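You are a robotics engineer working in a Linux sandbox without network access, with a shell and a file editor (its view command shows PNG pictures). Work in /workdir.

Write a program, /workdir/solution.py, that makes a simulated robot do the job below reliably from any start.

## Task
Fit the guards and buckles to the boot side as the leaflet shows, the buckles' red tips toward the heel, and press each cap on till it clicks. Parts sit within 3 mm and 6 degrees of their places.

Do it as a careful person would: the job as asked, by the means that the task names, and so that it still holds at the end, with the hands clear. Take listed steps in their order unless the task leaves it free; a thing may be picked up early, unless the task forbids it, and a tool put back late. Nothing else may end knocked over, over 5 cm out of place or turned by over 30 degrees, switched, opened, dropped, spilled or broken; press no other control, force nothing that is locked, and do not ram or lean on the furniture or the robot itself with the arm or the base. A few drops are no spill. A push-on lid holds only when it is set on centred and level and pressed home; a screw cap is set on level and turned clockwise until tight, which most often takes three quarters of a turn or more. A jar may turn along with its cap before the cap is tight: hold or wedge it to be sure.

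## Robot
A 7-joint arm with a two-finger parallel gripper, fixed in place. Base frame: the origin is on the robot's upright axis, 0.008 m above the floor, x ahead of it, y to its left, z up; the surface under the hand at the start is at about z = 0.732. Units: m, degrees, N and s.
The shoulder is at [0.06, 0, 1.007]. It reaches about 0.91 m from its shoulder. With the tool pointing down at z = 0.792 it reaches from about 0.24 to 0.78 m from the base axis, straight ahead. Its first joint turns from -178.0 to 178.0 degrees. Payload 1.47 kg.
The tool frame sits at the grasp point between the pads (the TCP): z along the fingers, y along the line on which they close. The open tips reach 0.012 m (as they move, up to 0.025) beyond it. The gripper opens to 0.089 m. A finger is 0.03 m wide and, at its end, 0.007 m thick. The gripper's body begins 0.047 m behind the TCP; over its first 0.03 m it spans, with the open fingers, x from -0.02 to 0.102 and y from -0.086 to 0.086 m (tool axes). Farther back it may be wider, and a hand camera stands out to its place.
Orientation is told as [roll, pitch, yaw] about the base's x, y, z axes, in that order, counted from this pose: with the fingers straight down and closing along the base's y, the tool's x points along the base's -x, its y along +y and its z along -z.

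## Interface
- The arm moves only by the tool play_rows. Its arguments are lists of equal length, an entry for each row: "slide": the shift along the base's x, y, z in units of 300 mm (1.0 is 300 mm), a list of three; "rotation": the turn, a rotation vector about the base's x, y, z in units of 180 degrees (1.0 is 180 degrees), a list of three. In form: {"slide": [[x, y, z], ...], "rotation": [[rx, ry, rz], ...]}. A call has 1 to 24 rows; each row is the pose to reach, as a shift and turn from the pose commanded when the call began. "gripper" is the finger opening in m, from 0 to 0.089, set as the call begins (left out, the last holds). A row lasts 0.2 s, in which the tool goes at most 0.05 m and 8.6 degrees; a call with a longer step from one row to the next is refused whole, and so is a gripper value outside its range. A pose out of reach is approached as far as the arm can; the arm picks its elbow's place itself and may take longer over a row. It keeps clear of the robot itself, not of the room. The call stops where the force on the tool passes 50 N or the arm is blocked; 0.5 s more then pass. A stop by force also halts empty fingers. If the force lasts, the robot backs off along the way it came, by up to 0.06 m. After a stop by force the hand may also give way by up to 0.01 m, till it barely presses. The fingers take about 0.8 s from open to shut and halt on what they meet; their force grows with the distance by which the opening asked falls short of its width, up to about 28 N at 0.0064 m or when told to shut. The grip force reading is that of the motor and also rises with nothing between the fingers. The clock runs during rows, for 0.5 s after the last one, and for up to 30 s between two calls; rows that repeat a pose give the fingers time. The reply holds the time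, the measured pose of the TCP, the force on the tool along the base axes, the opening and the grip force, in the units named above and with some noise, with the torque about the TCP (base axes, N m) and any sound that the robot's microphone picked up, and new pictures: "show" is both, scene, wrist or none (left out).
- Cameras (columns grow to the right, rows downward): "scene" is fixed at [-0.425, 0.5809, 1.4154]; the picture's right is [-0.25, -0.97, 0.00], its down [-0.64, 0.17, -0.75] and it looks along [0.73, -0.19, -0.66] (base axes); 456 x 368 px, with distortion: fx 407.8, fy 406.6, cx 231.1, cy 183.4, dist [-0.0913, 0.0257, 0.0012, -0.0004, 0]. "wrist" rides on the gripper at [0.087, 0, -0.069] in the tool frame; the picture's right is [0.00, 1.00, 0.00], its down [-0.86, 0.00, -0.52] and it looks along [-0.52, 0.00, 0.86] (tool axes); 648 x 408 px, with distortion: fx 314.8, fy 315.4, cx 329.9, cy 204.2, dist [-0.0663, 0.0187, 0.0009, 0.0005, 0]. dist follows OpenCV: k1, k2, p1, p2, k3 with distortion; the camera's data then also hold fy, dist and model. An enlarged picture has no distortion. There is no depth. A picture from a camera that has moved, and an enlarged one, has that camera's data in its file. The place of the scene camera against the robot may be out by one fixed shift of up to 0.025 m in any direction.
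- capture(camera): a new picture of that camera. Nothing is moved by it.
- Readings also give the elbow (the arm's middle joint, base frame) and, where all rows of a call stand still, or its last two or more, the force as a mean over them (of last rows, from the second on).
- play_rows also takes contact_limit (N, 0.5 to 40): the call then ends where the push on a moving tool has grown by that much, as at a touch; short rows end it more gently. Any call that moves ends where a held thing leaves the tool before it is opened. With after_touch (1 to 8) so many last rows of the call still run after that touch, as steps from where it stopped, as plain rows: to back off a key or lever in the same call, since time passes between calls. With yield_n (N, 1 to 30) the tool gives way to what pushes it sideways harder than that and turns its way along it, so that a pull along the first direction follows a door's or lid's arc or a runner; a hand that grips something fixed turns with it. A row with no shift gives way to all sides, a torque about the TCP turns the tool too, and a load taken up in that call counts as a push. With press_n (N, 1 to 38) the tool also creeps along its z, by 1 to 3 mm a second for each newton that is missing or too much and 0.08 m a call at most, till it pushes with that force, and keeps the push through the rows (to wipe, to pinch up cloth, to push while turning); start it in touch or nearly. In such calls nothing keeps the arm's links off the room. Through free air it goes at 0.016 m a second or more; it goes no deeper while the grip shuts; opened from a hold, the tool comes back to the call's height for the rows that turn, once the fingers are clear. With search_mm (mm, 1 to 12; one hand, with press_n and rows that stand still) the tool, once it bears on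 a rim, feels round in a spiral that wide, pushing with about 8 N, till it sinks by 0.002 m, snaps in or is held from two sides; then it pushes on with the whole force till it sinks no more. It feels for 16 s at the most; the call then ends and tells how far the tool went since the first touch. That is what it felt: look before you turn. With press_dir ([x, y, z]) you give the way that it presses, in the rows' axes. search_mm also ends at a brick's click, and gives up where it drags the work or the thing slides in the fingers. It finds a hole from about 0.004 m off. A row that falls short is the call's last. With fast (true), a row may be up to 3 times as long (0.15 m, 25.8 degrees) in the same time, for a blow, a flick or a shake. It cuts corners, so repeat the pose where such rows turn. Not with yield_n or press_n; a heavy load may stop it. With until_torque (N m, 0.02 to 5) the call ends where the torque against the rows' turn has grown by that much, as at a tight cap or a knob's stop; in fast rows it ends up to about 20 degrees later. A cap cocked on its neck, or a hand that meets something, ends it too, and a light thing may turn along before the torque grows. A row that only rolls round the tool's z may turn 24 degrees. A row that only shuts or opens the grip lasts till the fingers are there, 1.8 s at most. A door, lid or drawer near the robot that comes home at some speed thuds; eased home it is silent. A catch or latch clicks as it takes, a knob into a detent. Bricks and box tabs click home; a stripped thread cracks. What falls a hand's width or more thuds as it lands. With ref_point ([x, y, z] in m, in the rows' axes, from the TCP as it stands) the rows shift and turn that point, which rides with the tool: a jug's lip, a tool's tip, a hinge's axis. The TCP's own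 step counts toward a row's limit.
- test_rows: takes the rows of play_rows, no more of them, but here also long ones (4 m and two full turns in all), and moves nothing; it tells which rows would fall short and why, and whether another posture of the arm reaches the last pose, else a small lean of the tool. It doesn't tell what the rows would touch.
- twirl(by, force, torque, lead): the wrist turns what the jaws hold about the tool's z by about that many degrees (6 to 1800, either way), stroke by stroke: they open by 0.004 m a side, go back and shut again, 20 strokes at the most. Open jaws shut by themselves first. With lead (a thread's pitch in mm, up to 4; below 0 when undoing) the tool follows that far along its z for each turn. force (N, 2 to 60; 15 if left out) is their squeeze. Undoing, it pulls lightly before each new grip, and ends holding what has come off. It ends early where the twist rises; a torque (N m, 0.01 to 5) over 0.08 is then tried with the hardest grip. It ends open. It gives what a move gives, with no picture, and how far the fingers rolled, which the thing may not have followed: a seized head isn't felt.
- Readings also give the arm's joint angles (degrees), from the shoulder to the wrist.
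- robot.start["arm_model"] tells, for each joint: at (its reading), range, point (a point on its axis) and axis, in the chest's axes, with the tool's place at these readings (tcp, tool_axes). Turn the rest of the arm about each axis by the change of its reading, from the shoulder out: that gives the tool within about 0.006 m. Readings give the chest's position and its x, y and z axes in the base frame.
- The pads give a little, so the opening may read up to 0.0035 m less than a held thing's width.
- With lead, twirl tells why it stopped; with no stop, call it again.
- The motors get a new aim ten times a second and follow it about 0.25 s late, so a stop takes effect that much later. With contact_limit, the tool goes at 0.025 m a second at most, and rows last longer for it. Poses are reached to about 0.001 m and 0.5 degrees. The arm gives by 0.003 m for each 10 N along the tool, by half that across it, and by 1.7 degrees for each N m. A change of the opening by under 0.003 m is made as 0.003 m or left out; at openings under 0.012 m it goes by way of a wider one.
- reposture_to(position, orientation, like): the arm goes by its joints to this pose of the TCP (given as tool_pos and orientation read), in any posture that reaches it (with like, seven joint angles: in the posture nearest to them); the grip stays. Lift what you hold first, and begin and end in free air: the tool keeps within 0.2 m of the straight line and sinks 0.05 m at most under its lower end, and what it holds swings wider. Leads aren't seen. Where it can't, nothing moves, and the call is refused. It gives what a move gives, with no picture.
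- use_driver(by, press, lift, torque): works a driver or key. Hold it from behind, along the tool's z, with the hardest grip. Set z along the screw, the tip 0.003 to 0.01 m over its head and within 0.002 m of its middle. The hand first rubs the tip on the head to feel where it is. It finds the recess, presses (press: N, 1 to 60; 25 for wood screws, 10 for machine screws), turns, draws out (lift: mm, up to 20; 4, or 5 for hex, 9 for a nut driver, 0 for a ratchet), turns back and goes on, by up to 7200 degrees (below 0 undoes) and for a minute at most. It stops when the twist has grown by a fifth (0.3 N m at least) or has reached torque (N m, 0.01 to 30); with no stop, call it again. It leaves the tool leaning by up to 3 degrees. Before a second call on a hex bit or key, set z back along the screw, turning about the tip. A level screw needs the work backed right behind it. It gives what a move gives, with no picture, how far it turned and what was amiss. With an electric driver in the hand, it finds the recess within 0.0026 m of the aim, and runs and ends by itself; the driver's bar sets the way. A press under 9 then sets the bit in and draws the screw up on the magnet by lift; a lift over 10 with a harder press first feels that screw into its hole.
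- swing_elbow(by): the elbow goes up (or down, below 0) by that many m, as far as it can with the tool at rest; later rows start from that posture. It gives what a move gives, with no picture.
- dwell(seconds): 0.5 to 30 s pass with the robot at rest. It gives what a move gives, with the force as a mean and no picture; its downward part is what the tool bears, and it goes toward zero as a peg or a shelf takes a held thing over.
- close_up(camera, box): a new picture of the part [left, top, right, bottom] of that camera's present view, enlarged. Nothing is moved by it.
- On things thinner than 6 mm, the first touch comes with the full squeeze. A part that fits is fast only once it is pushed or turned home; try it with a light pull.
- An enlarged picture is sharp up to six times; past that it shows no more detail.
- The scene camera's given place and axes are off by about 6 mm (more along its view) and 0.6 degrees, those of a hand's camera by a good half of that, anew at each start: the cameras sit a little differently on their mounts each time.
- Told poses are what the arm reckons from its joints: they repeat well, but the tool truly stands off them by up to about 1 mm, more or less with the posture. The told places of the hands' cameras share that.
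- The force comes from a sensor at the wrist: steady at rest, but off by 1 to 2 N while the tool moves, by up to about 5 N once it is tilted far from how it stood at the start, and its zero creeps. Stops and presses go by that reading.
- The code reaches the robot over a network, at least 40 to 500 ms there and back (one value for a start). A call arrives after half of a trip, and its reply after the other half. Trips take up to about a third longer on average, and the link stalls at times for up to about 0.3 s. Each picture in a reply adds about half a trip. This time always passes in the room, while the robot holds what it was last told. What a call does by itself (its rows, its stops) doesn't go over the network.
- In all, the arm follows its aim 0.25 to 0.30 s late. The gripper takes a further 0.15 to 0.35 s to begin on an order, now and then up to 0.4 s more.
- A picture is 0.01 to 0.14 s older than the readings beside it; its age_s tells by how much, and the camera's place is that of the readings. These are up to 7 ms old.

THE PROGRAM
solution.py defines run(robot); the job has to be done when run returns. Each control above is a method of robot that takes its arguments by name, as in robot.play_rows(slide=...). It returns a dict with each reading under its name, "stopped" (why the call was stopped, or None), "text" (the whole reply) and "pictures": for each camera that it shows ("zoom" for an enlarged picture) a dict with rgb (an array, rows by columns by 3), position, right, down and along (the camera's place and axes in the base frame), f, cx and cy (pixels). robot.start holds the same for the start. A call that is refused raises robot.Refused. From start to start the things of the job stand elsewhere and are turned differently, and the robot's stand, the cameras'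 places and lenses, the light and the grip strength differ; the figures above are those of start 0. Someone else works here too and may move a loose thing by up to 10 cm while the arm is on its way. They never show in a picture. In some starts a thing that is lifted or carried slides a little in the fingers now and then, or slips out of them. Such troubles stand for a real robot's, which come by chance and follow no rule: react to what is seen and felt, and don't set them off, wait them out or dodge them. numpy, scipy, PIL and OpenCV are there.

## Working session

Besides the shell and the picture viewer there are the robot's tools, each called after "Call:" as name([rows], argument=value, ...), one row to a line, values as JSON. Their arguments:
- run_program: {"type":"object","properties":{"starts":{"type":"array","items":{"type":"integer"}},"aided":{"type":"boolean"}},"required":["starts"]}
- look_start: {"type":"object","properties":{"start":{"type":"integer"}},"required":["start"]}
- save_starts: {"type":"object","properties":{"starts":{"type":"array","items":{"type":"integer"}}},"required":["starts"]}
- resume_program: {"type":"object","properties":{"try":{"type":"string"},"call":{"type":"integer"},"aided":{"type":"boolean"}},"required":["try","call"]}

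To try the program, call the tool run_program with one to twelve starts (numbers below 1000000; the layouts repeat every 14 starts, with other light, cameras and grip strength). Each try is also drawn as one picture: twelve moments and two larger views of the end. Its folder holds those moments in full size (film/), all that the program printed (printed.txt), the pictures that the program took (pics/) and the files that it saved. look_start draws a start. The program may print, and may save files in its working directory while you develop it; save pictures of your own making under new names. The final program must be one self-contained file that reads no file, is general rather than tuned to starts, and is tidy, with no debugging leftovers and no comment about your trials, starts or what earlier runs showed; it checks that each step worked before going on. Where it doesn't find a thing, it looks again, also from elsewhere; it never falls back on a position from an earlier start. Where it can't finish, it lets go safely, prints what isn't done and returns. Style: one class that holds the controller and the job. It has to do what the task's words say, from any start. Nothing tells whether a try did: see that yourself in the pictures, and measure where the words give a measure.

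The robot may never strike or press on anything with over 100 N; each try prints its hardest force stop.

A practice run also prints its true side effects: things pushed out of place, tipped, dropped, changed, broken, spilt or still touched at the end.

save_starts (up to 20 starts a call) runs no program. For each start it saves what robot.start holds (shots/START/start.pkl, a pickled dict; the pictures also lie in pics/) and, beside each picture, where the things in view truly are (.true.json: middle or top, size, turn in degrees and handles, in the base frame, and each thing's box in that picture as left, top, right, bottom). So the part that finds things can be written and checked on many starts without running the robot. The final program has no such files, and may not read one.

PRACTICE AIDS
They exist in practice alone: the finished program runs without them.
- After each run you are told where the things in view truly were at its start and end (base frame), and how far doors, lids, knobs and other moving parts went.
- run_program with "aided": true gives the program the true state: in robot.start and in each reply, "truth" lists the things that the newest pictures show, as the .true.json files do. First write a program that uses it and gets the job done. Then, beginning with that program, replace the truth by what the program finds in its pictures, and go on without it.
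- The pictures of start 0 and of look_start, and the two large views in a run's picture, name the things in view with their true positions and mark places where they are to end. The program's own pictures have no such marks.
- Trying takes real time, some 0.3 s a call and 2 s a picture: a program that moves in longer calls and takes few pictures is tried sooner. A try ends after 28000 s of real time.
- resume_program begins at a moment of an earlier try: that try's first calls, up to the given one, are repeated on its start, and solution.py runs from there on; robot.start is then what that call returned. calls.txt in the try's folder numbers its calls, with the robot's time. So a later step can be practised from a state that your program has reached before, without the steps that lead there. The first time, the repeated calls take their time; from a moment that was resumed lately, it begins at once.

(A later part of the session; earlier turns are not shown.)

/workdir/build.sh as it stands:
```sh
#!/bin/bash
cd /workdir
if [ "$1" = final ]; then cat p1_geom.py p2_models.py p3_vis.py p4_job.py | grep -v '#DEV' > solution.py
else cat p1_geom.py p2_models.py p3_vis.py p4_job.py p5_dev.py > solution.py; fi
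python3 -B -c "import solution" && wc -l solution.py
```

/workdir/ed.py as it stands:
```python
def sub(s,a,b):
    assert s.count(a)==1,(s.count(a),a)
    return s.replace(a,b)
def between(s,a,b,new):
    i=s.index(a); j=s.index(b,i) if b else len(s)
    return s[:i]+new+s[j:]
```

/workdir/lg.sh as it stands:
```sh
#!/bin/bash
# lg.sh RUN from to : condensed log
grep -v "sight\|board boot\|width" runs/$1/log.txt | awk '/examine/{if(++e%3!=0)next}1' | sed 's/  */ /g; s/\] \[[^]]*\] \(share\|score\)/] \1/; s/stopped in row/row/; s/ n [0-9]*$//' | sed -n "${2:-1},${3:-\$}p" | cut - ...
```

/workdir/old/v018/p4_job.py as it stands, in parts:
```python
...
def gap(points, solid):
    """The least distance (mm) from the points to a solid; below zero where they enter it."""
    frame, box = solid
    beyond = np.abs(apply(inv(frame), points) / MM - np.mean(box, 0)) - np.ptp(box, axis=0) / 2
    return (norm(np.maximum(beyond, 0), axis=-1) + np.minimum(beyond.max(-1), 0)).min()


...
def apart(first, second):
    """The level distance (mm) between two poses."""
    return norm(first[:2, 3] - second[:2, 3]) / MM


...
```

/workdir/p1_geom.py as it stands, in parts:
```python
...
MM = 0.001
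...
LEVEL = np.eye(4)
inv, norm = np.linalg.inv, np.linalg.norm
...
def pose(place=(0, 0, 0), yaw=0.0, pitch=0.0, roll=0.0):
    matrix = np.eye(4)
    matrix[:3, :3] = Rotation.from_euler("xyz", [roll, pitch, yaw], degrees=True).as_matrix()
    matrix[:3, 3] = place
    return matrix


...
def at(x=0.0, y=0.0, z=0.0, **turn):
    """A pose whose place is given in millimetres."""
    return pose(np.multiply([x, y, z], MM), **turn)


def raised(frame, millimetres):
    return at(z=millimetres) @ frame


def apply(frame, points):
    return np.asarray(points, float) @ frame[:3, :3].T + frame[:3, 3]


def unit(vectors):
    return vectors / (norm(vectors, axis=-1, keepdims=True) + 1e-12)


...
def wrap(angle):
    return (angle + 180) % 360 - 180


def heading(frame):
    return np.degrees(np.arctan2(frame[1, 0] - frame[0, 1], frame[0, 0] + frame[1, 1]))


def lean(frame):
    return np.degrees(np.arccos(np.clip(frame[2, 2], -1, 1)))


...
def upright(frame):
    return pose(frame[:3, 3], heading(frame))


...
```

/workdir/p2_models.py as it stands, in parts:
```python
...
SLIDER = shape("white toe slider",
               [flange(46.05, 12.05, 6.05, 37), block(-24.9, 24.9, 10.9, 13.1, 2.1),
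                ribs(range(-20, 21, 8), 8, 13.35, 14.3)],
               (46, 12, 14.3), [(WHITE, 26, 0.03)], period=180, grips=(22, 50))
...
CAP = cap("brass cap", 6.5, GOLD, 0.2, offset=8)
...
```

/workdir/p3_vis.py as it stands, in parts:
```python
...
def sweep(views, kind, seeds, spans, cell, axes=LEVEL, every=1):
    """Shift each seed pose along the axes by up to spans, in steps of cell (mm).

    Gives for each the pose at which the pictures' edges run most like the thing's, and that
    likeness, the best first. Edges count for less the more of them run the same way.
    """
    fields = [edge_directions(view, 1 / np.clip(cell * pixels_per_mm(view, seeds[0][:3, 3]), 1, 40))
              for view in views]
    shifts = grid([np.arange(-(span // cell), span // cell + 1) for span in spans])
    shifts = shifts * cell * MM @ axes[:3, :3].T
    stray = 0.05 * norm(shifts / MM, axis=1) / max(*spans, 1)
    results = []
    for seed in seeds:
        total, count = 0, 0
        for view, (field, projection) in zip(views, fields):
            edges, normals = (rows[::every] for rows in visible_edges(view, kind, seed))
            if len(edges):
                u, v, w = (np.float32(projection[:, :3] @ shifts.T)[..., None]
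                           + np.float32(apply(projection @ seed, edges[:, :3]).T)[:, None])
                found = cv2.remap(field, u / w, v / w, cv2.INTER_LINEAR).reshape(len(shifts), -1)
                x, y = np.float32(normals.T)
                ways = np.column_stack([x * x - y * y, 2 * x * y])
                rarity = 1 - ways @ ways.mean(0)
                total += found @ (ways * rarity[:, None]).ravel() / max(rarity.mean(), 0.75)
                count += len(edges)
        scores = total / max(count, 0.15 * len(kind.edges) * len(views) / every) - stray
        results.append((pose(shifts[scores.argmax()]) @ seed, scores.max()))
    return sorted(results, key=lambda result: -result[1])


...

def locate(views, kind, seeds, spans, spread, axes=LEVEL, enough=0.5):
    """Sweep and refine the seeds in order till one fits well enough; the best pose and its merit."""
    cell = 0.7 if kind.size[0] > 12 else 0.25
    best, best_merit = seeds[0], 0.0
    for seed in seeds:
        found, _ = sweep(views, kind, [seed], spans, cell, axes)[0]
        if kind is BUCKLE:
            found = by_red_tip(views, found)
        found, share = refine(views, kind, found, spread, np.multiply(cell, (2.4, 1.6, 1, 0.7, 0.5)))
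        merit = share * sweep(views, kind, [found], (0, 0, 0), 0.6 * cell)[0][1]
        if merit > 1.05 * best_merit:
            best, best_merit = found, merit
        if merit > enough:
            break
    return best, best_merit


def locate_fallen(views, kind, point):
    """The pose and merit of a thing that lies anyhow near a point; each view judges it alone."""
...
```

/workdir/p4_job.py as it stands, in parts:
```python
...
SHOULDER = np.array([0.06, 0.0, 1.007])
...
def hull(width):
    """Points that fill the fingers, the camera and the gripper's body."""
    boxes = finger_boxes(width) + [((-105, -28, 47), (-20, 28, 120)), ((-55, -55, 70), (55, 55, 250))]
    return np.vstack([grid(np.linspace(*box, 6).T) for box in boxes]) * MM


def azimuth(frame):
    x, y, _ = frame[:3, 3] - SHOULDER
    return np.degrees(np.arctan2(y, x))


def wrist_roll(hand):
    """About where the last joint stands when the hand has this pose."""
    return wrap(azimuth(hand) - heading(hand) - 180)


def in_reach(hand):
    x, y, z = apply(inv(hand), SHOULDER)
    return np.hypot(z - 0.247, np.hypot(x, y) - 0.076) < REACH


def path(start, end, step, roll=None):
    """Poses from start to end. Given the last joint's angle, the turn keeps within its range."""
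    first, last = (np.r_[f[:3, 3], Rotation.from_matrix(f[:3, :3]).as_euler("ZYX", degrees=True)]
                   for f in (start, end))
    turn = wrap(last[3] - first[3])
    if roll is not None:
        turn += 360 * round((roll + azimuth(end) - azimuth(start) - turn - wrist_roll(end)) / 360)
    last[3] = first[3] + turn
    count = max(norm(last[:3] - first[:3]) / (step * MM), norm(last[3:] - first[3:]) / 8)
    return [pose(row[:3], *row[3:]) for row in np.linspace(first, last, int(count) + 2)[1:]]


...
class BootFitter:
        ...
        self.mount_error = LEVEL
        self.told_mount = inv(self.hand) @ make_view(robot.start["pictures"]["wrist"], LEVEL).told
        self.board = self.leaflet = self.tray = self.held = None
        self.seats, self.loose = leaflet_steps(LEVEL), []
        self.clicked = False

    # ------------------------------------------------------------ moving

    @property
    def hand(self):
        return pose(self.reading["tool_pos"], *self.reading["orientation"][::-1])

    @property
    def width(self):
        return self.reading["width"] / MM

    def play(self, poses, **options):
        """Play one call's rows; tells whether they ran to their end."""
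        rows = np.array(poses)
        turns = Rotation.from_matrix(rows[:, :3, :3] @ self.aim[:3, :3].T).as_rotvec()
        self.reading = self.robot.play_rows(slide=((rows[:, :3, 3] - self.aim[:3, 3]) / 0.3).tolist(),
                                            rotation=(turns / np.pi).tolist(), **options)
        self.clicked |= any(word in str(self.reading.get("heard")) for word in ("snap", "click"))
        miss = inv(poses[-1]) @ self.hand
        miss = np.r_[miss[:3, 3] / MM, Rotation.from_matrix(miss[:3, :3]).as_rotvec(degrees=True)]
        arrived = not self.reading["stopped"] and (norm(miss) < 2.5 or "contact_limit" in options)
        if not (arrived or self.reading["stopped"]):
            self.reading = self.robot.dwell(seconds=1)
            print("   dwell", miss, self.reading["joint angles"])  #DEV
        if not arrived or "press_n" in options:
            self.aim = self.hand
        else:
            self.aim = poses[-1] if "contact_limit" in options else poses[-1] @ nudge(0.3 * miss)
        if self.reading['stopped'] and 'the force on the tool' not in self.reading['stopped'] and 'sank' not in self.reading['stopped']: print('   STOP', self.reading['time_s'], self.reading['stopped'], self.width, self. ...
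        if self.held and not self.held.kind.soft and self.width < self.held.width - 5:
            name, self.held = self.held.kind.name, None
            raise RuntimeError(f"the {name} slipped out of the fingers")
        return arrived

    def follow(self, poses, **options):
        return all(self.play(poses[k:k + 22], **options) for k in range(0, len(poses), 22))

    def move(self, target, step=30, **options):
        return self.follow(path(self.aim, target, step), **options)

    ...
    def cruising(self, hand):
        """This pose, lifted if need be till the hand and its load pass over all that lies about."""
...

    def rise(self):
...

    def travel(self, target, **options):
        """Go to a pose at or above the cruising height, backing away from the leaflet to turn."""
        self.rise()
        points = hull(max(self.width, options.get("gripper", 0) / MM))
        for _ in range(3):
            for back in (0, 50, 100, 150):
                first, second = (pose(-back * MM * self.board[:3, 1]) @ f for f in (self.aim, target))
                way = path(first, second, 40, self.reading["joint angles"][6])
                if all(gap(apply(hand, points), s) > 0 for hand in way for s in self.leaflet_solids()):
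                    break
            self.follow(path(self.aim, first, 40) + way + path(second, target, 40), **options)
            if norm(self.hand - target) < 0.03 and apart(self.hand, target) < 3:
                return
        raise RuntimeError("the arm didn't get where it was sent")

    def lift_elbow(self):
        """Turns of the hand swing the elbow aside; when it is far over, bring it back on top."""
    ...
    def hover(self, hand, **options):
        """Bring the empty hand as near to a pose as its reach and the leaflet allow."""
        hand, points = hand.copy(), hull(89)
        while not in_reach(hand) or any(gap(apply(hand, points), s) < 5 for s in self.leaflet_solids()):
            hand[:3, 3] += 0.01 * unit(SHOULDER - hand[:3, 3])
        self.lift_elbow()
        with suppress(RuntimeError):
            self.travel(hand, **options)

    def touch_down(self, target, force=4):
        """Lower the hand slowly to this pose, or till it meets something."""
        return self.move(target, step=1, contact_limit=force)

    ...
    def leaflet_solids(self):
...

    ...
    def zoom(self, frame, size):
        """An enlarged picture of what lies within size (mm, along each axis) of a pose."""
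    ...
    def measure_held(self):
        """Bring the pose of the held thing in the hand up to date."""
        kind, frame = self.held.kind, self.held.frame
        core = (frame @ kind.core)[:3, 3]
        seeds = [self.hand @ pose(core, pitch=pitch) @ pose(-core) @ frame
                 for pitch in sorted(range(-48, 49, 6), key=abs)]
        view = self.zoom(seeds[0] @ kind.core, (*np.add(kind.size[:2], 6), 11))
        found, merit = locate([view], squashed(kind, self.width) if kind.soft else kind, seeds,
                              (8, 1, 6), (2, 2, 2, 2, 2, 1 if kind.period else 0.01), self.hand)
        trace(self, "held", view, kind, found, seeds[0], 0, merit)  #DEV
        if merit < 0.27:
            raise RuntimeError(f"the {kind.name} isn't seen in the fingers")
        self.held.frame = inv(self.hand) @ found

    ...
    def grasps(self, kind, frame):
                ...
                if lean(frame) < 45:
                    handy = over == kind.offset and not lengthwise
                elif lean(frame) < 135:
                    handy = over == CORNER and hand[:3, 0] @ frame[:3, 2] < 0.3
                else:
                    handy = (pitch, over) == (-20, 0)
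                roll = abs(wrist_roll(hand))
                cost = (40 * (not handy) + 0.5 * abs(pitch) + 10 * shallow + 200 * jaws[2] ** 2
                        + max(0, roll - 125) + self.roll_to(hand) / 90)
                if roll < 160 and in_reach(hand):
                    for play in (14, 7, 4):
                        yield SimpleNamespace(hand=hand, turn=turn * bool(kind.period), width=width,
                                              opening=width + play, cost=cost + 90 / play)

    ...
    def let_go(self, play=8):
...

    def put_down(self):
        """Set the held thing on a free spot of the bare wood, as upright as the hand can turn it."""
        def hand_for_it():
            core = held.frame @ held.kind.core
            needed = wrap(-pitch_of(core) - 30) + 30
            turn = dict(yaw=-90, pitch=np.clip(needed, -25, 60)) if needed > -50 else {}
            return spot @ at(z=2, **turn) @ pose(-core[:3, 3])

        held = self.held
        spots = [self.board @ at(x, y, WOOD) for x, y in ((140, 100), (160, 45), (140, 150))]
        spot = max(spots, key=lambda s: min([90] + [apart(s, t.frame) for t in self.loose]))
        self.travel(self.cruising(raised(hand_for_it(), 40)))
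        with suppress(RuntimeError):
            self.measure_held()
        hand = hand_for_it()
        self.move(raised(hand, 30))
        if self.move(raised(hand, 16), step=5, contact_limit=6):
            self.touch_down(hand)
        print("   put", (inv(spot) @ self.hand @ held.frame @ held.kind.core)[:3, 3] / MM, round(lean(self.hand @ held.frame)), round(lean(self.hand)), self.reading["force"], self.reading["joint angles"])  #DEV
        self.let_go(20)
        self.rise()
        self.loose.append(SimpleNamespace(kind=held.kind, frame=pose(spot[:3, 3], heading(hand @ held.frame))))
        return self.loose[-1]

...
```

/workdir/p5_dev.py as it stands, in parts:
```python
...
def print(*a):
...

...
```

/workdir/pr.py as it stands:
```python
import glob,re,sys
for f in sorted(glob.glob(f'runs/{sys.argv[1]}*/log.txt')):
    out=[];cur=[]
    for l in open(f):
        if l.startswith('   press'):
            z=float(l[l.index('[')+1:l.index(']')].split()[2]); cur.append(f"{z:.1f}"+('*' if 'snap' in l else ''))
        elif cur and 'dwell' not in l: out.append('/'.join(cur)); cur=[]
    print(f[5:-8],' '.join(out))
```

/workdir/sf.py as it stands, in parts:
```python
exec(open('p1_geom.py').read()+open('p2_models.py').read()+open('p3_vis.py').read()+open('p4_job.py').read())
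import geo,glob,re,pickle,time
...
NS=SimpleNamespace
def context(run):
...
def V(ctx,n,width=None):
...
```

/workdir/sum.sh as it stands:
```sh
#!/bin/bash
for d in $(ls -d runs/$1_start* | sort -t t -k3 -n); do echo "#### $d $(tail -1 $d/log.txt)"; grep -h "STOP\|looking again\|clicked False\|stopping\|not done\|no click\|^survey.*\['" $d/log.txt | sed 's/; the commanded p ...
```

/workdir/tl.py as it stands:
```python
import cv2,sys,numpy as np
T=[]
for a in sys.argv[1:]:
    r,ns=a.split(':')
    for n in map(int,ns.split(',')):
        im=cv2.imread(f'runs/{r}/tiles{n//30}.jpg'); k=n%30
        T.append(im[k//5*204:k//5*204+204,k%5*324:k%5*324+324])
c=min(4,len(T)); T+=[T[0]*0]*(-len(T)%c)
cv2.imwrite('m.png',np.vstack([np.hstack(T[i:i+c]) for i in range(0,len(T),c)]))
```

```bash
cd /workdir; ./sum.sh 026; python3 pr.py 026 | sed 's/[-0-9.]*\///g'
```

```text
#### runs/026_start100 DONE xxxxxxxxxxxxxx----
the arm didn't get where it was sent; looking again
the arm didn't get where it was sent; looking again
stopping: the arm didn't get where it was sent
not done: the brass cap at (22, 69) mm from the ankle
not done: the yellow ankle pad at (0, 0) mm from the ankle
not done: the grey ankle disc at (0, 0) mm from the ankle
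not done: the red cap at (0, 0) mm from the ankle
#### runs/026_start101 DONE xxxxxxxxxxxxxxxxxx
the fingers missed the buckle; looking again
the arm didn't get where it was sent; looking again
the grey ankle disc isn't where it was; looking again
#### runs/026_start102 DONE xxxxxxxxxxxxxxxxxx
the arm didn't get where it was sent; looking again
#### runs/026_start103 DONE xxxxxxxxxxxxxxxxxx
   STOP 653.3 row 3: the held thing left the tool 42.4 None [-1.2  -0.4  33.34]
the yellow ankle pad isn't seen in the fingers; looking again
#### runs/026_start104 DONE xxxxxxxxxxxxxxxxxx
   STOP 212.3 row 10: the held thing left the tool 3.5 None [121.64  34.59  62.32]
the brass cap slipped out of the fingers; looking again
the arm didn't get where it was sent; looking again
#### runs/026_start105 DONE xxxxxxxxxxxxxxxxxx
#### runs/026_start106 DONE xxxxxxxxxxxxxxxxxx
   STOP 98.5 row 15: the held thing left the tool 18.8 None [139.36 107.41  63.91]
the blue heel guard slipped out of the fingers; looking again
   STOP 130.7 row 5: the held thing left the tool 17.1 None [66.08 50.36 62.81]
the blue heel guard slipped out of the fingers; looking again
the arm didn't get where it was sent; looking again
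#### runs/026_start107 DONE xxxxxxxxxxxxxx----
the arm didn't get where it was sent; looking again
the arm didn't get where it was sent; looking again
the arm didn't get where it was sent; looking again
the arm didn't get where it was sent; looking again
stopping: the arm didn't get where it was sent
not done: the brass cap at (22, 69) mm from the ankle
not done: the yellow ankle pad at (0, 0) mm from the ankle
not done: the grey ankle disc at (0, 0) mm from the ankle
not done: the red cap at (0, 0) mm from the ankle
#### runs/026_start108 DONE xxxxxxxxxxxxxx----
the arm didn't get where it was sent; looking again
the arm didn't get where it was sent; looking again
   STOP 738.4 row 5: the held thing left the tool 3.0999999999999996 None [113.23  96.63  62.4 ]
the brass cap slipped out of the fingers; looking again
the arm didn't get where it was sent; looking again
the arm didn't get where it was sent; looking again
stopping: the arm didn't get where it was sent
not done: the brass cap at (22, 69) mm from the ankle
not done: the yellow ankle pad at (0, 0) mm from the ankle
not done: the grey ankle disc at (0, 0) mm from the ankle
not done: the red cap at (0, 0) mm from the ankle
#### runs/026_start109 DONE xxxxxxxxxxxxxx----
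the arm didn't get where it was sent; looking again
the arm didn't get where it was sent; looking again
the arm didn't get where it was sent; looking again
the brass cap slipped out of the fingers; looking again
survey 1165.8 3 ['brass cap']
stopping: no brass cap was found
not done: the brass cap at (22, 69) mm from the ankle
not done: the yellow ankle pad at (0, 0) mm from the ankle
not done: the grey ankle disc at (0, 0) mm from the ankle
not done: the red cap at (0, 0) mm from the ankle
#### runs/026_start110 DONE xxxxxxxxxxxxxxxxxx
the fingers missed the white toe slider; looking again
the arm didn't get where it was sent; looking again
the arm didn't get where it was sent; looking again
#### runs/026_start111 DONE xxxxxxxxxxxxxx----
the fingers missed the brass cap; looking again
the arm didn't get where it was sent; looking again
the arm didn't get where it was sent; looking again
the arm didn't get where it was sent; looking again
stopping: the arm didn't get where it was sent
not done: the brass cap at (22, 69) mm from the ankle
not done: the yellow ankle pad at (0, 0) mm from the ankle
not done: the grey ankle disc at (0, 0) mm from the ankle
not done: the red cap at (0, 0) mm from the ankle
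026_start100 -1.0* -1.1* -0.8* -1.1* -0.9* -1.1* -0.8* -0.9* -0.7*
026_start101 -1.1* -0.8* -0.9* -1.3* -1.0* -1.1* -1.5* -1.1* -1.2* -1.2* -1.0*
026_start102 -1.0* -1.1* -1.1* -0.9* -0.8* -0.8* -1.1* -0.9* -1.2* -1.4* -0.8*
026_start103 -0.8* -1.0* -0.8* -0.9* -0.9* -0.9* -0.8* -1.0* -1.2* -1.1* -0.7*
026_start104 -0.5* -0.5* -0.6* -0.5* -0.7* -0.5* -1.0* -0.8* -0.8* -0.7* -0.3*
026_start105 -1.2* -1.1* -1.1* -0.7* -0.9* -1.2* -1.1* -0.8* -1.3* -1.2* -0.7*
026_start106 -0.5* -0.3* -0.8* -0.9* -0.5* -0.8* -0.7* -0.9* -0.9* -1.1* -0.4*
026_start107 -1.0* -0.7* -1.1* -0.9* -1.1* -1.5* -0.9* -1.0* -1.1*
026_start108 -1.0* -0.9* -1.1* -1.1* -0.7* -1.0* -0.8* -0.9* -1.2*
026_start109 -1.5* -1.4* -1.3* -1.6* -1.2* -1.7* -1.5* -1.2* -1.6*
026_start110 -0.6* -0.3* -0.5* -0.2* -0.0* -0.6* -0.4* -0.5* -0.1* -0.5* -0.2*
026_start111 -0.9* -1.0* -1.1* -0.9* -1.0* -1.0* -1.4* -1.3* -1.0*
```

```bash
cd /workdir && for s in 100 102 107 109; do echo "### $s"; ./lg.sh 026_start$s | grep -B9 "didn't get" | head -24; done; grep -h -B12 "didn't get" runs/026*/log.txt | grep "== call" | awk '{print $5}' | sort | uniq -c
```

```text
### 100
 [97] c300 held brass cap: at [ 28.5 164.5 45.7] -180 lean 40 d [-6.1 -0.1 9.3] score 0.51
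 [98] c303 held brass cap: at [140.5 101.2 35.2] -90 lean 39 d [ -1.3 -0.1 -12.3] score 0.62
 put [-0.21 0.32 4.61] 0 0 [-0.3, -0.2, -0.1] [73.9, 61.9, -58.9, 81.2, -125.5, -67.9, 148.0]
pick brass cap 500.3 [-90. 0. 0.] [ 8. 0. -21.39] 27.0 22.7
 [99] c310 measure brass cap: at [139.4 100.7 -2.5] -90 lean 0 d [-0.7 -0.6 0.5] share 0.32 score 0.74
 down [ 0.16 0.32 -0.12] [74.3, 61.5, -59.0, 82.2, -125.2, -67.2, 147.0] None
 dwell [-73.8 38.54 -0.58 -0.56 -0.26 60.35] [80.7, 84.9, -93.7, 74.7, -93.7, -94.8, 175.4]
 dwell [-73.84 39.74 -0.28 -0.56 -0.26 59.85] [80.9, 84.8, -93.7, 75.2, -93.7, -94.7, 175.6]
 dwell [-74. 40.01 -0.58 -0.98 -0.14 59.85] [81.5, 84.8, -93.7, 76.3, -93.5, -94.4, 175.1]
the arm didn't get where it was sent; looking again
--
 put [-0.11 0.16 20.71] 1 48 [-0.1, 0.2, 0.0] [31.6, 14.6, 11.3, 138.4, -169.4, 20.9, 169.4]
pick brass cap 820.6 [-90. 0. 0.] [ 8. 0. -21.39] 27.0 22.7
 [143] c509 measure brass cap: at [140.7 109.7 -2.3] -90 lean 0 d [-9.7 0.7 0.7] share 0.35 score 0.72
 dwell [ 0.11 1.17 -3.1 -0.33 0.21 51.45] [81.3, 84.6, -94.2, 84.1, -94.7, -94.5, 175.4]
 dwell [-0.33 2.2 -3. -0.38 0.07 51.45] [81.5, 84.6, -94.2, 84.5, -94.7, -94.5, 175.2]
 dwell [-1.47 3.02 -3. -0.38 0.07 50.95] [81.5, 84.6, -94.2, 84.9, -94.8, -94.5, 175.3]
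 dwell [-29.09 4.39 -24.63 -0.3 0.32 0. ] [99.1, 74.7, -98.4, 100.7, -106.4, -94.9, 175.6]
 dwell [-22.09 4.28 -19.13 -0.3 0.22 0.5 ] [100.4, 74.2, -99.1, 101.5, -107.1, -95.2, 175.4]
 dwell [-14.58 4.76 -13.44 -0.7 0.62 0.5 ] [102.1, 73.7, -100.1, 103.2, -107.5, -95.2, 175.2]
the arm didn't get where it was sent; looking again
 dwell [-10.63 5.19 -10.64 -0.7 0.52 0.5 ] [103.0, 72.4, -99.7, 103.6, -108.7, -94.5, 175.2]
 dwell [-9.22 5.46 -8.34 -0.7 0.52 0.5 ] [103.3, 72.3, -100.0, 103.7, -108.9, -94.6, 175.3]
 dwell [-6.51 5.79 -7.44 -0.7 0.52 0.5 ] [103.8, 72.2, -100.2, 104.2, -109.1, -94.6, 175.3]
### 102
 [124] c414 held brass cap: at [27.4 69.2 45.6] 179 lean 49 d [-5.5 -0.2 9. ] score 0.52
 [125] c417 held brass cap: at [140.6 102.7 38.5] -90 lean 49 d [ -3.5 1. -10.6] score 0.56
 put [-0.17 0.11 5.17] 1 0 [-0.1, 0.3, 0.8] [62.6, 55.1, -42.0, 78.0, -141.4, -61.3, 156.8]
pick brass cap 687.4 [-90. 0. -0.] [ 8. -0. -21.39] 27.0 23.0
 [126] c424 measure brass cap: at [139.5 100.2 -2.3] -91 lean 0 d [-0.2 -0.5 0.7] share 0.35 score 0.78
 down [0.23 0.29 0.12] [63.1, 55.4, -43.1, 78.4, -140.4, -61.7, 157.1] None
 dwell [-67.17 -23.18 -0.01 -0.21 -0.22 54.23] [84.6, 84.9, -94.3, 86.9, -94.8, -94.6, 175.2]
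 dwell [-67.77 -21.83 0.19 -0.21 -0.22 53.73] [84.9, 84.9, -94.3, 87.5, -94.8, -94.6, 175.4]
 dwell [-67.29 -21.06 0.29 -0.21 -0.22 53.73] [85.1, 84.9, -94.3, 87.8, -94.8, -94.6, 175.3]
the arm didn't get where it was sent; looking again
### 107
 [93] c390 held brass cap: at [27.8 68.9 44.9] -179 lean 41 d [-6.3 0. 9.9] score 0.67
 [94] c393 held brass cap: at [140.2 101.5 36.3] -90 lean 42 d [ -1.4 -0.9 -12.3] score 0.63
 put [0.13 0.04 5.23] 0 0 [0.1, -0.4, 0.5] [47.3, 59.9, -36.2, 67.2, -145.1, -63.5, 151.4]
pick brass cap 660.9 [-90. 0. 0.] [ 8. 0. -21.39] 27.0 23.0
 [95] c400 measure brass cap: at [140.1 100.5 -2.5] -89 lean 0 d [-0.5 0.1 0.5] share 0.40 score 0.79
 down [ 0.64 0.21 -0.63] [47.8, 60.0, -37.1, 67.6, -144.2, -63.5, 150.0] None
 dwell [-56.42 -17.33 -0.18 -0.16 0.02 46.14] [74.3, 86.8, -94.3, 84.2, -92.5, -94.6, 175.3]
 dwell [-56.57 -16.07 -0.18 -0.16 0.02 45.74] [74.6, 86.8, -94.3, 84.8, -92.6, -94.6, 175.5]
 dwell [-56.57 -16.07 -0.18 -0.16 0.02 45.74] [74.6, 86.8, -94.3, 84.8, -92.6, -94.6, 175.5]
the arm didn't get where it was sent; looking again
--
 [104] c439 held brass cap: at [28.4 69.1 46. ] -179 lean 41 d [-6.1 0.1 9.8] score 0.50
 [105] c442 held brass cap: at [139.4 101.4 36.3] -90 lean 41 d [ -1.6 -0.8 -12. ] score 0.65
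 put [-0.23 -0.66 5.2 ] 0 0 [0.5, -0.3, 0.5] [53.9, 65.1, -51.9, 68.9, -129.8, -68.7, 143.6]
pick brass cap 748.2 [-90. 0. 0.] [ 8. 0. -21.39] 27.0 23.0
 [106] c449 measure brass cap: at [140. 99.9 -2.5] -90 lean 0 d [0.1 0. 0.5] share 0.39 score 0.78
 down [ 0.06 -0.1 -0.49] [54.7, 64.9, -52.5, 70.0, -129.4, -68.0, 143.2] None
 dwell [-57.05 -18.1 0.51 -0.29 -0.13 46.24] [74.1, 87.0, -94.5, 84.1, -92.3, -94.8, 175.1]
 dwell [-58.01 -17.22 0.21 -0.2 -0.09 45.84] [74.1, 86.9, -94.5, 84.4, -92.4, -94.8, 175.4]
 dwell [-56.89 -16.45 0.21 -0.2 -0.09 45.84] [74.4, 86.9, -94.5, 84.6, -92.4, -94.8, 175.3]
the arm didn't get where it was sent; looking again
--
 [118] c504 held brass cap: at [29.5 69.2 46.1] -180 lean 36 d [-7.6 -0.5 10.2] score 0.54
 [119] c507 held brass cap: at [140.3 100.1 36.1] -90 lean 36 d [ 0. 0.2 -12.9] score 0.63
### 109
 [94] c374 held brass cap: at [29.1 68.1 45.1] -180 lean 39 d [-7.2 0.6 9.5] score 0.51
 [95] c377 held brass cap: at [140.2 100.3 35.6] -90 lean 39 d [ -0.5 -0.4 -12.2] score 0.62
 put [0.65 0.03 5.4 ] 0 0 [0.4, 0.0, 0.3] [6.5, 48.4, -32.4, 85.4, -151.0, -54.9, 142.8]
pick brass cap 627.9 [-90. 0. -0.] [ 8. 0. -21.39] 27.0 22.9
 [96] c384 measure brass cap: at [140.2 99.9 -2.3] -90 lean 0 d [0.1 0.2 0.7] share 0.35 score 0.77
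 down [ 0.45 0.33 -0.83] [6.7, 48.6, -33.3, 85.6, -149.6, -55.2, 140.9] None
 dwell [-35.63 -11.82 -0.36 -0.26 -0.14 29.39] [43.6, 86.2, -95.5, 105.4, -95.1, -94.3, 175.2]
 dwell [-35.67 -10.71 -0.36 -0.16 -0.12 28.89] [43.8, 86.2, -95.6, 105.7, -95.1, -94.3, 175.6]
 dwell [-35.43 -10.02 -0.36 -0.16 -0.12 28.89] [44.0, 86.1, -95.6, 106.0, -95.1, -94.3, 175.4]
the arm didn't get where it was sent; looking again
--
 [108] c441 held brass cap: at [29.3 68.6 45.8] -180 lean 36 d [-7.5 0.1 10. ] score 0.61
 [109] c444 held brass cap: at [140.3 99.9 35.9] -90 lean 36 d [ 0.3 -0. -12.5] score 0.60
 put [0.2 0.23 5.38] 0 0 [-0.4, -0.6, 0.6] [17.5, 56.2, -53.0, 87.5, -131.4, -61.8, 129.6]
pick brass cap 752.1 [-90. 0. -0.] [ 8. 0. -21.39] 27.0 22.9
 [110] c451 measure brass cap: at [140.6 100.6 -2.1] -90 lean 0 d [-0.6 0.6 0.9] share 0.38 score 0.77
 down [-0.28 0.22 -0.32] [17.7, 56.0, -53.4, 88.2, -130.6, -61.5, 128.6] None
 dwell [-36.49 -12.46 0.04 -0.66 -0.01 29.39] [43.8, 86.9, -96.2, 105.8, -94.3, -94.7, 175.0]
 dwell [-35.9 -10.99 -0.26 -0.54 -0.08 28.89] [44.1, 86.9, -96.2, 106.3, -94.4, -94.7, 175.3]
 dwell [-35.93 -9.79 -0.26 -0.54 -0.08 28.89] [44.2, 86.9, -96.2, 106.6, -94.4, -94.6, 175.2]
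the arm didn't get where it was sent; looking again
--
 [119] c490 held brass cap: at [28.8 69.3 45. ] 180 lean 40 d [-6.7 0.2 9.6] score 0.53
 [120] c493 held brass cap: at [140. 100.8 36.2] -90 lean 40 d [ -0.9 -0.4 -12. ] score 0.55
```

```bash
cd /workdir && python3 tl.py 026_start100:97,98 026_start102:124,125 026_start107:93,94 026_start109:94,95;  ./lg.sh 026_start103 | grep -B9 -A14 "isn't seen"; ./lg.sh 026_start101 | grep -B5 -A14 "disc isn't"
```

```text
== call 404 seat 15 yellow ankle pad 631.0
pick yellow ankle pad 631.0 [150. -0. 0.] [ 0. 0. -19.09] 66 6.5
 [120] c406 measure yellow ankle pad: at [283.6 273.7 -18.6] 0 lean 0 d [-0.7 0.1 -0.4] score 0.95
 down [ 0.24 -0.24 0.31] [-23.2, 50.7, -6.4, 77.8, 6.4, 51.8, 102.2] None
 [121] c412 held yellow ankle pad: at [ 0.8 -1. 37.6] 180 lean 1 d [-0.7 0.2 0.6] score 0.75
 in [-0.6 0.04 22.54] [0.1, -0.2, -0.5] [1.1, 1.4, 4.3, 148.4, 0.2, 29.5, 108.5] row 6: the force on the tool 
 STOP 653.3 row 3: the held thing left the tool; the commanded pose is now the measured one 42.4 None [-1.2 -0.4 33.34]
 search [0.04 0.39 8.84] [0.0, -0.3, -0.3] the held thing left the tool; th
 [122] c417 held yellow ankle pad: at [11.9 -0.8 13.7] 180 lean 9 d [-12.3 0.3 4.9] score 0.22
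the yellow ankle pad isn't seen in the fingers; looking again
 [123] c420 held yellow ankle pad: at [140.3 95. 43.7] -90 lean 5 d [5.2 0.2 6.6] score 0.03
 put [ 0.02 -0.01 4.24] 1 0 [-0.1, -0.7, 0.2] [-14.3, 17.8, -1.3, 131.2, 0.6, 31.3, -2.8]
 [124] c428 measure red cap: at [435.6 26.1 -13.5] 1 lean 0 d [-0. 0.6 0.5] share 0.38 score 0.74
 [125] c429 measure grey ankle disc: at [379.7 155.1 -17.9] 0 lean 0 d [ 1. -0. 0.] score 0.72
 [126] c432 measure yellow ankle pad: at [0.4 0.5 0.6] 0 lean 0 d [0.4 0.6 0.6] score 0.80
survey 677.2 3 []
== call 432 seat 15 yellow ankle pad 677.2
pick yellow ankle pad 677.2 [15. 0. 0.] [ -0. 0. -19.09] 66 6.4
 [127] c434 measure yellow ankle pad: at [-0.4 0.2 0.3] 0 lean 0 d [-0.8 -0.4 -0.3] score 0.78
 down [-0.03 0.13 0.24] [-9.4, 6.0, 14.4, 147.9, -3.5, 26.5, -83.7] None
 [128] c440 held yellow ankle pad: at [-0. 0.4 36.8] 0 lean 0 d [-0. 0. 0.1] score 0.84
 in [-0.09 0.36 21.91] [-0.1, -0.4, -0.5] [-9.7, 1.8, 14.9, 148.0, -0.5, 30.2, -70.9] row 8: the force on the tool 
 search [-1.82 -0.3 -1.28] [-0.4, -0.1, 0.8] it sank and bears again, or is h
 [129] c445 held yellow ankle pad: at [-0.3 0.4 0.9] 0 lean 1 d [1.6 0.6 2.1] score 0.68
== call 588 seat 16 grey ankle disc 930.3
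 [154] c590 measure yellow ankle pad: at [-0.3 -0. 0.2] 0 lean 0 d [-0.3 -0. 0.2] score 0.81
pick grey ankle disc 932.0 [144. 0. -0.] [ -0. 0. -18.44] 70 6.7
 [155] c592 measure grey ankle disc: at [367.1 142.8 -20.1] 24 lean 2 d [ 0. -0. 0.] score 0.00
 [158] c598 examine grey ankle disc: at [370.6 131.1 -13.1] 37 lean 20 d [ 3.5 -11.6 -5.1] score 0.00
the grey ankle disc isn't where it was; looking again
 [159] c601 measure red cap: at [425.1 47.2 -13.6] 0 lean 0 d [0. 0.4 0.4] share 0.37 score 0.78
 [160] c602 measure grey ankle disc: at [463.1 248.4 -17.7] 0 lean 0 d [0.3 0.4 0.2] score 0.80
survey 954.6 2 []
== call 602 seat 16 grey ankle disc 954.6
 [161] c604 measure yellow ankle pad: at [0.2 0.2 0.1] 0 lean 0 d [0.2 0.2 0.1] score 0.79
 elbow [-68.1, 18.5, 82.2, 119.2, -21.3, 59.9, -79.9] [3.9, 3.2, 4.9, 120.1, -0.3, 56.7, -96.0]
pick grey ankle disc 964.7 [-105. 35. 0.] [ 11.59 0. -20.03] 70 64.8
 [162] c608 measure grey ankle disc: at [464.1 247.1 -17.9] 0 lean 0 d [ 1. -1.2 -0.2] score 0.37
 down [-0.61 0.23 0.59] [-15.1, 74.8, -11.7, 42.9, 37.9, 33.0, -41.1] None
 [163] c614 held grey ankle disc: at [140.2 100.1 34. ] -90 lean 0 d [-0.4 0.9 -0.4] score 0.85
 put [0.02 0.54 4.84] 0 36 [-0.3, 0.6, -0.2] [-11.4, 27.7, 20.2, 117.6, 108.7, -3.0, -120.7]
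pick grey ankle disc 989.8 [-90. -0. 0.] [ 0. -0. -18.44] 70 6.4
 [164] c621 measure grey ankle disc: at [139.5 100.3 -3. ] -90 lean 0 d [-0.3 -0.5 -0. ] score 0.84
 down [ 0.03 -0.01 -0.07] [18.8, 33.2, -19.2, 104.6, 14.4, 44.6, -22.6] None
```

View /workdir/m.png

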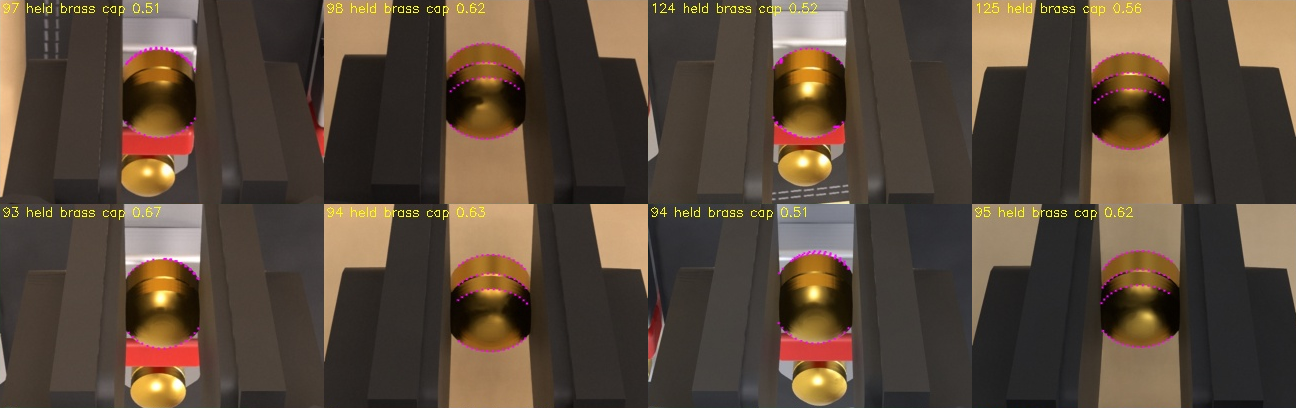

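```bash
cd /workdir && cat >> sf.py <<'E'
def zooms(c):
    L=[l for l in open(c.d+'/log.txt') if re.search(r'\] (c\d+ )?(measure|held|examine)',l)]
    Z=sorted(int(f.split('/')[-1].split('_')[0]) for f in glob.glob(c.d+'/pics/*zoom.json'))
    assert len(L)==len(Z),(len(L),len(Z))
    return list(zip(L,Z))
E
cat > t.py <<'E'
exec(open('sf.py').read())
NOF=NS(**{**vars(CAP),'edges':CAP.edges[CAP.edges[:,5]<.5]})
for s in range(100,112):
  c=context(f'026_start{s}'); out=[];o2=[]
  for l,n in zooms(c):
    if 'held brass' in l:
        v=V(c,n,10.8); F=v.hand@at(8,0,-26.4)
        for o,k in ((out,CAP),(o2,NOF)): o.append(locate([v],k,[F],(8,1,6),(2,2,2,2,2,.01),v.hand)[1])
  print(s,np.sort(out)[:5],np.median(out).round(2),np.sort(o2)[:5],np.median(o2).round(2))
E
python3 t.py; cat runs/01*/log.txt runs/026*/log.txt | grep " held " | python3 -c "
import sys,re,numpy as np
for l in sys.stdin:
    m=re.search(r' d \[(.*?)\] \[(.*?)\].*score (\S+)',l); d=np.array(m.group(1).split(),float); r=np.array(m.group(2).split(),float)
    if float(m.group(3))>.36 and (np.linalg.norm(d)>3 or abs(r[1])>4) and d[2]<8 and d[2]>-9: print(re.search('held (.*?):',l).group(1),d,r,m.group(3))
"
```

```text
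Traceback (most recent call last):
  File "/workdir/t.py", line 5, in <module>
    for l,n in zooms(c):
               ~~~~~^^^
  File "<string>", line 24, in zooms
AssertionError: (129, 130)
Traceback (most recent call last):
  File "<string>", line 4, in <module>
    m=re.search(r' d \[(.*?)\] \[(.*?)\].*score (\S+)',l); d=np.array(m.group(1).split(),float); r=np.array(m.group(2).split(),float)
                                                                      ^^^^^^^
AttributeError: 'NoneType' object has no attribute 'group'
```

```bash
cd /workdir && grep -c close_up runs/026_start100/calls.txt; ls runs/026_start100/pics/*zoom.json | wc -l; grep -c "] c[0-9]* \(measure\|held\|examine\)" runs/026_start100/log.txt; python3 - <<'E'
from ed import *
t=open('sf.py').read()
t=sub(t,'''    assert len(L)==len(Z),(len(L),len(Z))
    return list(zip(L,Z))''','''    C=dict(zip([int(l.split()[0]) for l in open(c.d+'/calls.txt') if 'close_up' in l],Z))
    return [(l,C[int(l.split()[1][1:])]) for l in L]''')
open('sf.py','w').write(t)
E
python3 t.py; cat runs/01[5-9]*/log.txt runs/026*/log.txt | grep " held .*score" | python3 -c "
import sys,re,numpy as np
for l in sys.stdin:
    m=re.search(r' d \[(.*?)\] \[(.*?)\].*score (\S+)',l); d=np.array(m.group(1).split(),float); r=np.array(m.group(2).split(),float)
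    if float(m.group(3))>.36 and (np.linalg.norm(d)>3 or abs(r[1])>4) and d[2]<8 and d[2]>-9: print(re.search('held (.*?):',l).group(1),d,r,m.group(3))
"
```

```text
130
130
129
100 [0.39 0.4  0.46 0.48 0.48] 0.53 [0.39 0.4  0.46 0.48 0.48] 0.53
101 [0.43 0.44 0.45 0.45 0.45] 0.51 [0.43 0.44 0.45 0.45 0.45] 0.51
102 [0.45 0.45 0.48 0.49 0.5 ] 0.55 [0.45 0.45 0.48 0.49 0.5 ] 0.55
103 [0.48 0.49 0.49 0.49 0.49] 0.53 [0.48 0.49 0.49 0.49 0.49] 0.53
104 [0.36 0.37 0.43 0.44 0.46] 0.5 [0.36 0.37 0.43 0.44 0.46] 0.5
105 [0.39 0.41 0.41 0.42 0.43] 0.47 [0.39 0.41 0.41 0.42 0.43] 0.47
106 [0.39 0.41 0.43 0.44 0.44] 0.49 [0.39 0.41 0.43 0.44 0.44] 0.49
107 [0.42 0.42 0.43 0.43 0.44] 0.57 [0.42 0.42 0.43 0.43 0.44] 0.57
108 [0.42 0.43 0.44 0.45 0.45] 0.53 [0.42 0.43 0.44 0.45 0.45] 0.53
109 [0.5  0.51 0.51 0.51 0.52] 0.6 [0.5  0.51 0.51 0.51 0.52] 0.6
110 [0.42 0.42 0.46 0.46 0.47] 0.52 [0.42 0.42 0.46 0.46 0.47] 0.52
111 [0.39 0.43 0.43 0.45 0.46] 0.52 [0.39 0.43 0.43 0.45 0.46] 0.52
brass cap [ 0.5 -0.  -0.5] [ 0.  -6.9  0.1] 0.59
brass cap [ 1.3  0.2 -0.1] [ 0.1 -9.2 -0.3] 0.38
brass cap [ 1.5  0.5 -1.6] [ -0.8 -11.9  -0. ] 0.59
```

```bash
cd /workdir && python3 - <<'E'
from ed import *
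t=open('p3_vis.py').read()
t=sub(t,'max(rarity.mean(), 0.75)','max(rarity.mean(), 0.6)')
t=sub(t,'axes=LEVEL, enough=0.5):','axes=LEVEL):')
t=sub(t,'if merit > enough:','if merit > 0.42:')
open('p3_vis.py','w').write(t)
t=open('p4_job.py').read()
t=sub(t,'range(-48, 49, 6)','range(-24, 25, 6)')
t=sub(t,'''"""About where the last joint stands when the hand has this pose."""''','''"""About how far the wrist's two rolling joints turn in all when the hand has this pose."""''')
t=sub(t,"Given the last joint's angle, the turn keeps within its range.","Given the wrist's roll, the turn keeps within its range.")
t=t.replace('self.reading["joint angles"][6]','self.roll')
t=sub(t,'''    def play(self''','''    @property
    def roll(self):
        return sum(self.reading["joint angles"][4::2])

    def play(self''')
t=between(t,'    def travel(self','    def touch_down','''    def swing_to(self, target, **options):
        """Make for a pose at the cruising height or above, backing away from the leaflet to turn."""
        self.rise()
        points = hull(max(self.width, options.get("gripper", 0) / MM))
        for _ in range(2):
            for back in (0, 50, 100, 150):
                first, second = (pose(-back * MM * self.board[:3, 1]) @ f for f in (self.aim, target))
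                way = path(first, second, 40, self.roll)
                if all(gap(apply(hand, points), s) > 0 for hand in way for s in self.leaflet_solids()):
                    break
            self.follow(path(self.aim, first, 40) + way + path(second, target, 40), **options)
            if norm(self.hand - target) < 0.03 and apart(self.hand, target) < 3:
                return True
        return False

    def unwind(self, always=False):
        """Turns of the hand swing the elbow aside or flip the wrist; if so, put them right."""
        joints = self.reading["joint angles"]
        flipped = abs(joints[4]) > 90 and lean(self.aim) < 25
        if always or flipped or abs(joints[2]) > 65 or joints[1] < -35:
            hand = self.board @ at(60, 20, 160, yaw=wrap(heading(self.aim) - heading(self.board)))
            self.swing_to(hand)
            joints = self.reading["joint angles"]  #DEV
            like = [azimuth(hand), 10, 0, 120, 0, 50, wrist_roll(hand)]
            with suppress(self.robot.Refused):
                self.reading = self.robot.reposture_to(position=hand[:3, 3].tolist(), like=like,
                                                       orientation=[0, 0, heading(hand)])
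                self.aim = self.hand
            print("   elbow", always, joints, self.reading["joint angles"])  #DEV

    def travel(self, target, **options):
        """Go to a pose, in a fresh posture if the arm gets stuck on the way."""
        if not self.held:
            self.unwind()
        if not self.swing_to(target, **options):
            self.unwind(always=True)
            if not self.swing_to(target, **options):
                raise RuntimeError("the arm didn't get where it was sent")

    def hover(self, hand, **options):
        """Bring the empty hand as near to a pose as its reach and the leaflet allow."""
        hand, points = hand.copy(), hull(89)
        while not in_reach(hand) or any(gap(apply(hand, points), s) < 5 for s in self.leaflet_solids()):
            hand[:3, 3] += 0.01 * unit(SHOULDER - hand[:3, 3])
        self.unwind()
        self.swing_to(hand, **options)

''')
t=sub(t,'''        self.lift_elbow()
        grasp = self.best_grasp''','''        self.unwind()
        grasp = self.best_grasp''')
t=sub(t,'''        if not self.held:
            self.unwind()
        if not self.swing_to''','''        if not self.swing_to''')
t=sub(t,'''        self.let_go(20)
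        self.rise()
''','''        self.let_go(20)
        self.swing_to(self.cruising(upright(self.aim)))
''')
t=sub(t,'''        with suppress(RuntimeError):
            if self.held:
                self.put_down()
''','''        """Put down what is held: on the bare wood or, failing that, right where the hand is."""
        with suppress(RuntimeError):
            if self.held:
                self.put_down()
        with suppress(RuntimeError):
            if self.held:
                self.move(raised(self.aim, -200), step=5, contact_limit=4)
                self.let_go()
''')
open('p4_job.py','w').write(t)
E
grep -n lift_elbow p4_job.py; ./build.sh; python3 t.py | cut -c1-36 | head -5
cat > t2.py <<'E'
exec(open('sf.py').read())
def d(f,kind): B=inv(c.board)@f; return (B@kind.core)[:3,3]/MM,Rotation.from_matrix(B[:3,:3]).as_euler('ZYX',degrees=True)
for r,kind,ns,p in (('022_start8',SLIDER,(146,148,150),(124,-72)),('022_start8',SLIDER,(188,190,192),(95,-74)),('022_start8',SLIDER,(138,140,143),(203,-86)),('023_start0',CAP,(519,521,523),(146,100)),('020_start10',CAP,(244,249,251),(58,-101))):
  c=context(r)
  f,m=locate_fallen([V(c,n,87) for n in ns],kind,(c.board@at(*p,9))[:3,3]); print('=>',round(m,2),d(f,kind))
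E
python3 t2.py
```

```text
1203 solution.py
100 [0.49 0.49 0.57 0.59 0.6 ] 0.66 
101 [0.53 0.54 0.55 0.56 0.56] 0.62 
102 [0.55 0.55 0.57 0.58 0.6 ] 0.66 
103 [0.6  0.61 0.62 0.62 0.62] 0.66 
104 [0.41 0.44 0.49 0.51 0.53] 0.58 
=> 0.79 (array([119.78, -69.27,  15.35]), array([-176.28,   -6.5 ,   -6.  ]))
=> 0.82 (array([119.8 , -69.39,  15.59]), array([-176.27,   -6.44,   -5.99]))
=> 0.04 (array([221.95, -65.18,  20.59]), array([ 69.89,  24.19, 100.92]))
=> 0.65 (array([150.73, 100.67,   1.69]), array([-139.51,    0.13, -179.61]))
=> 0.64 (array([ 56.53, -99.34,   3.67]), array([-64.29,  89.25, 174.7 ]))
```

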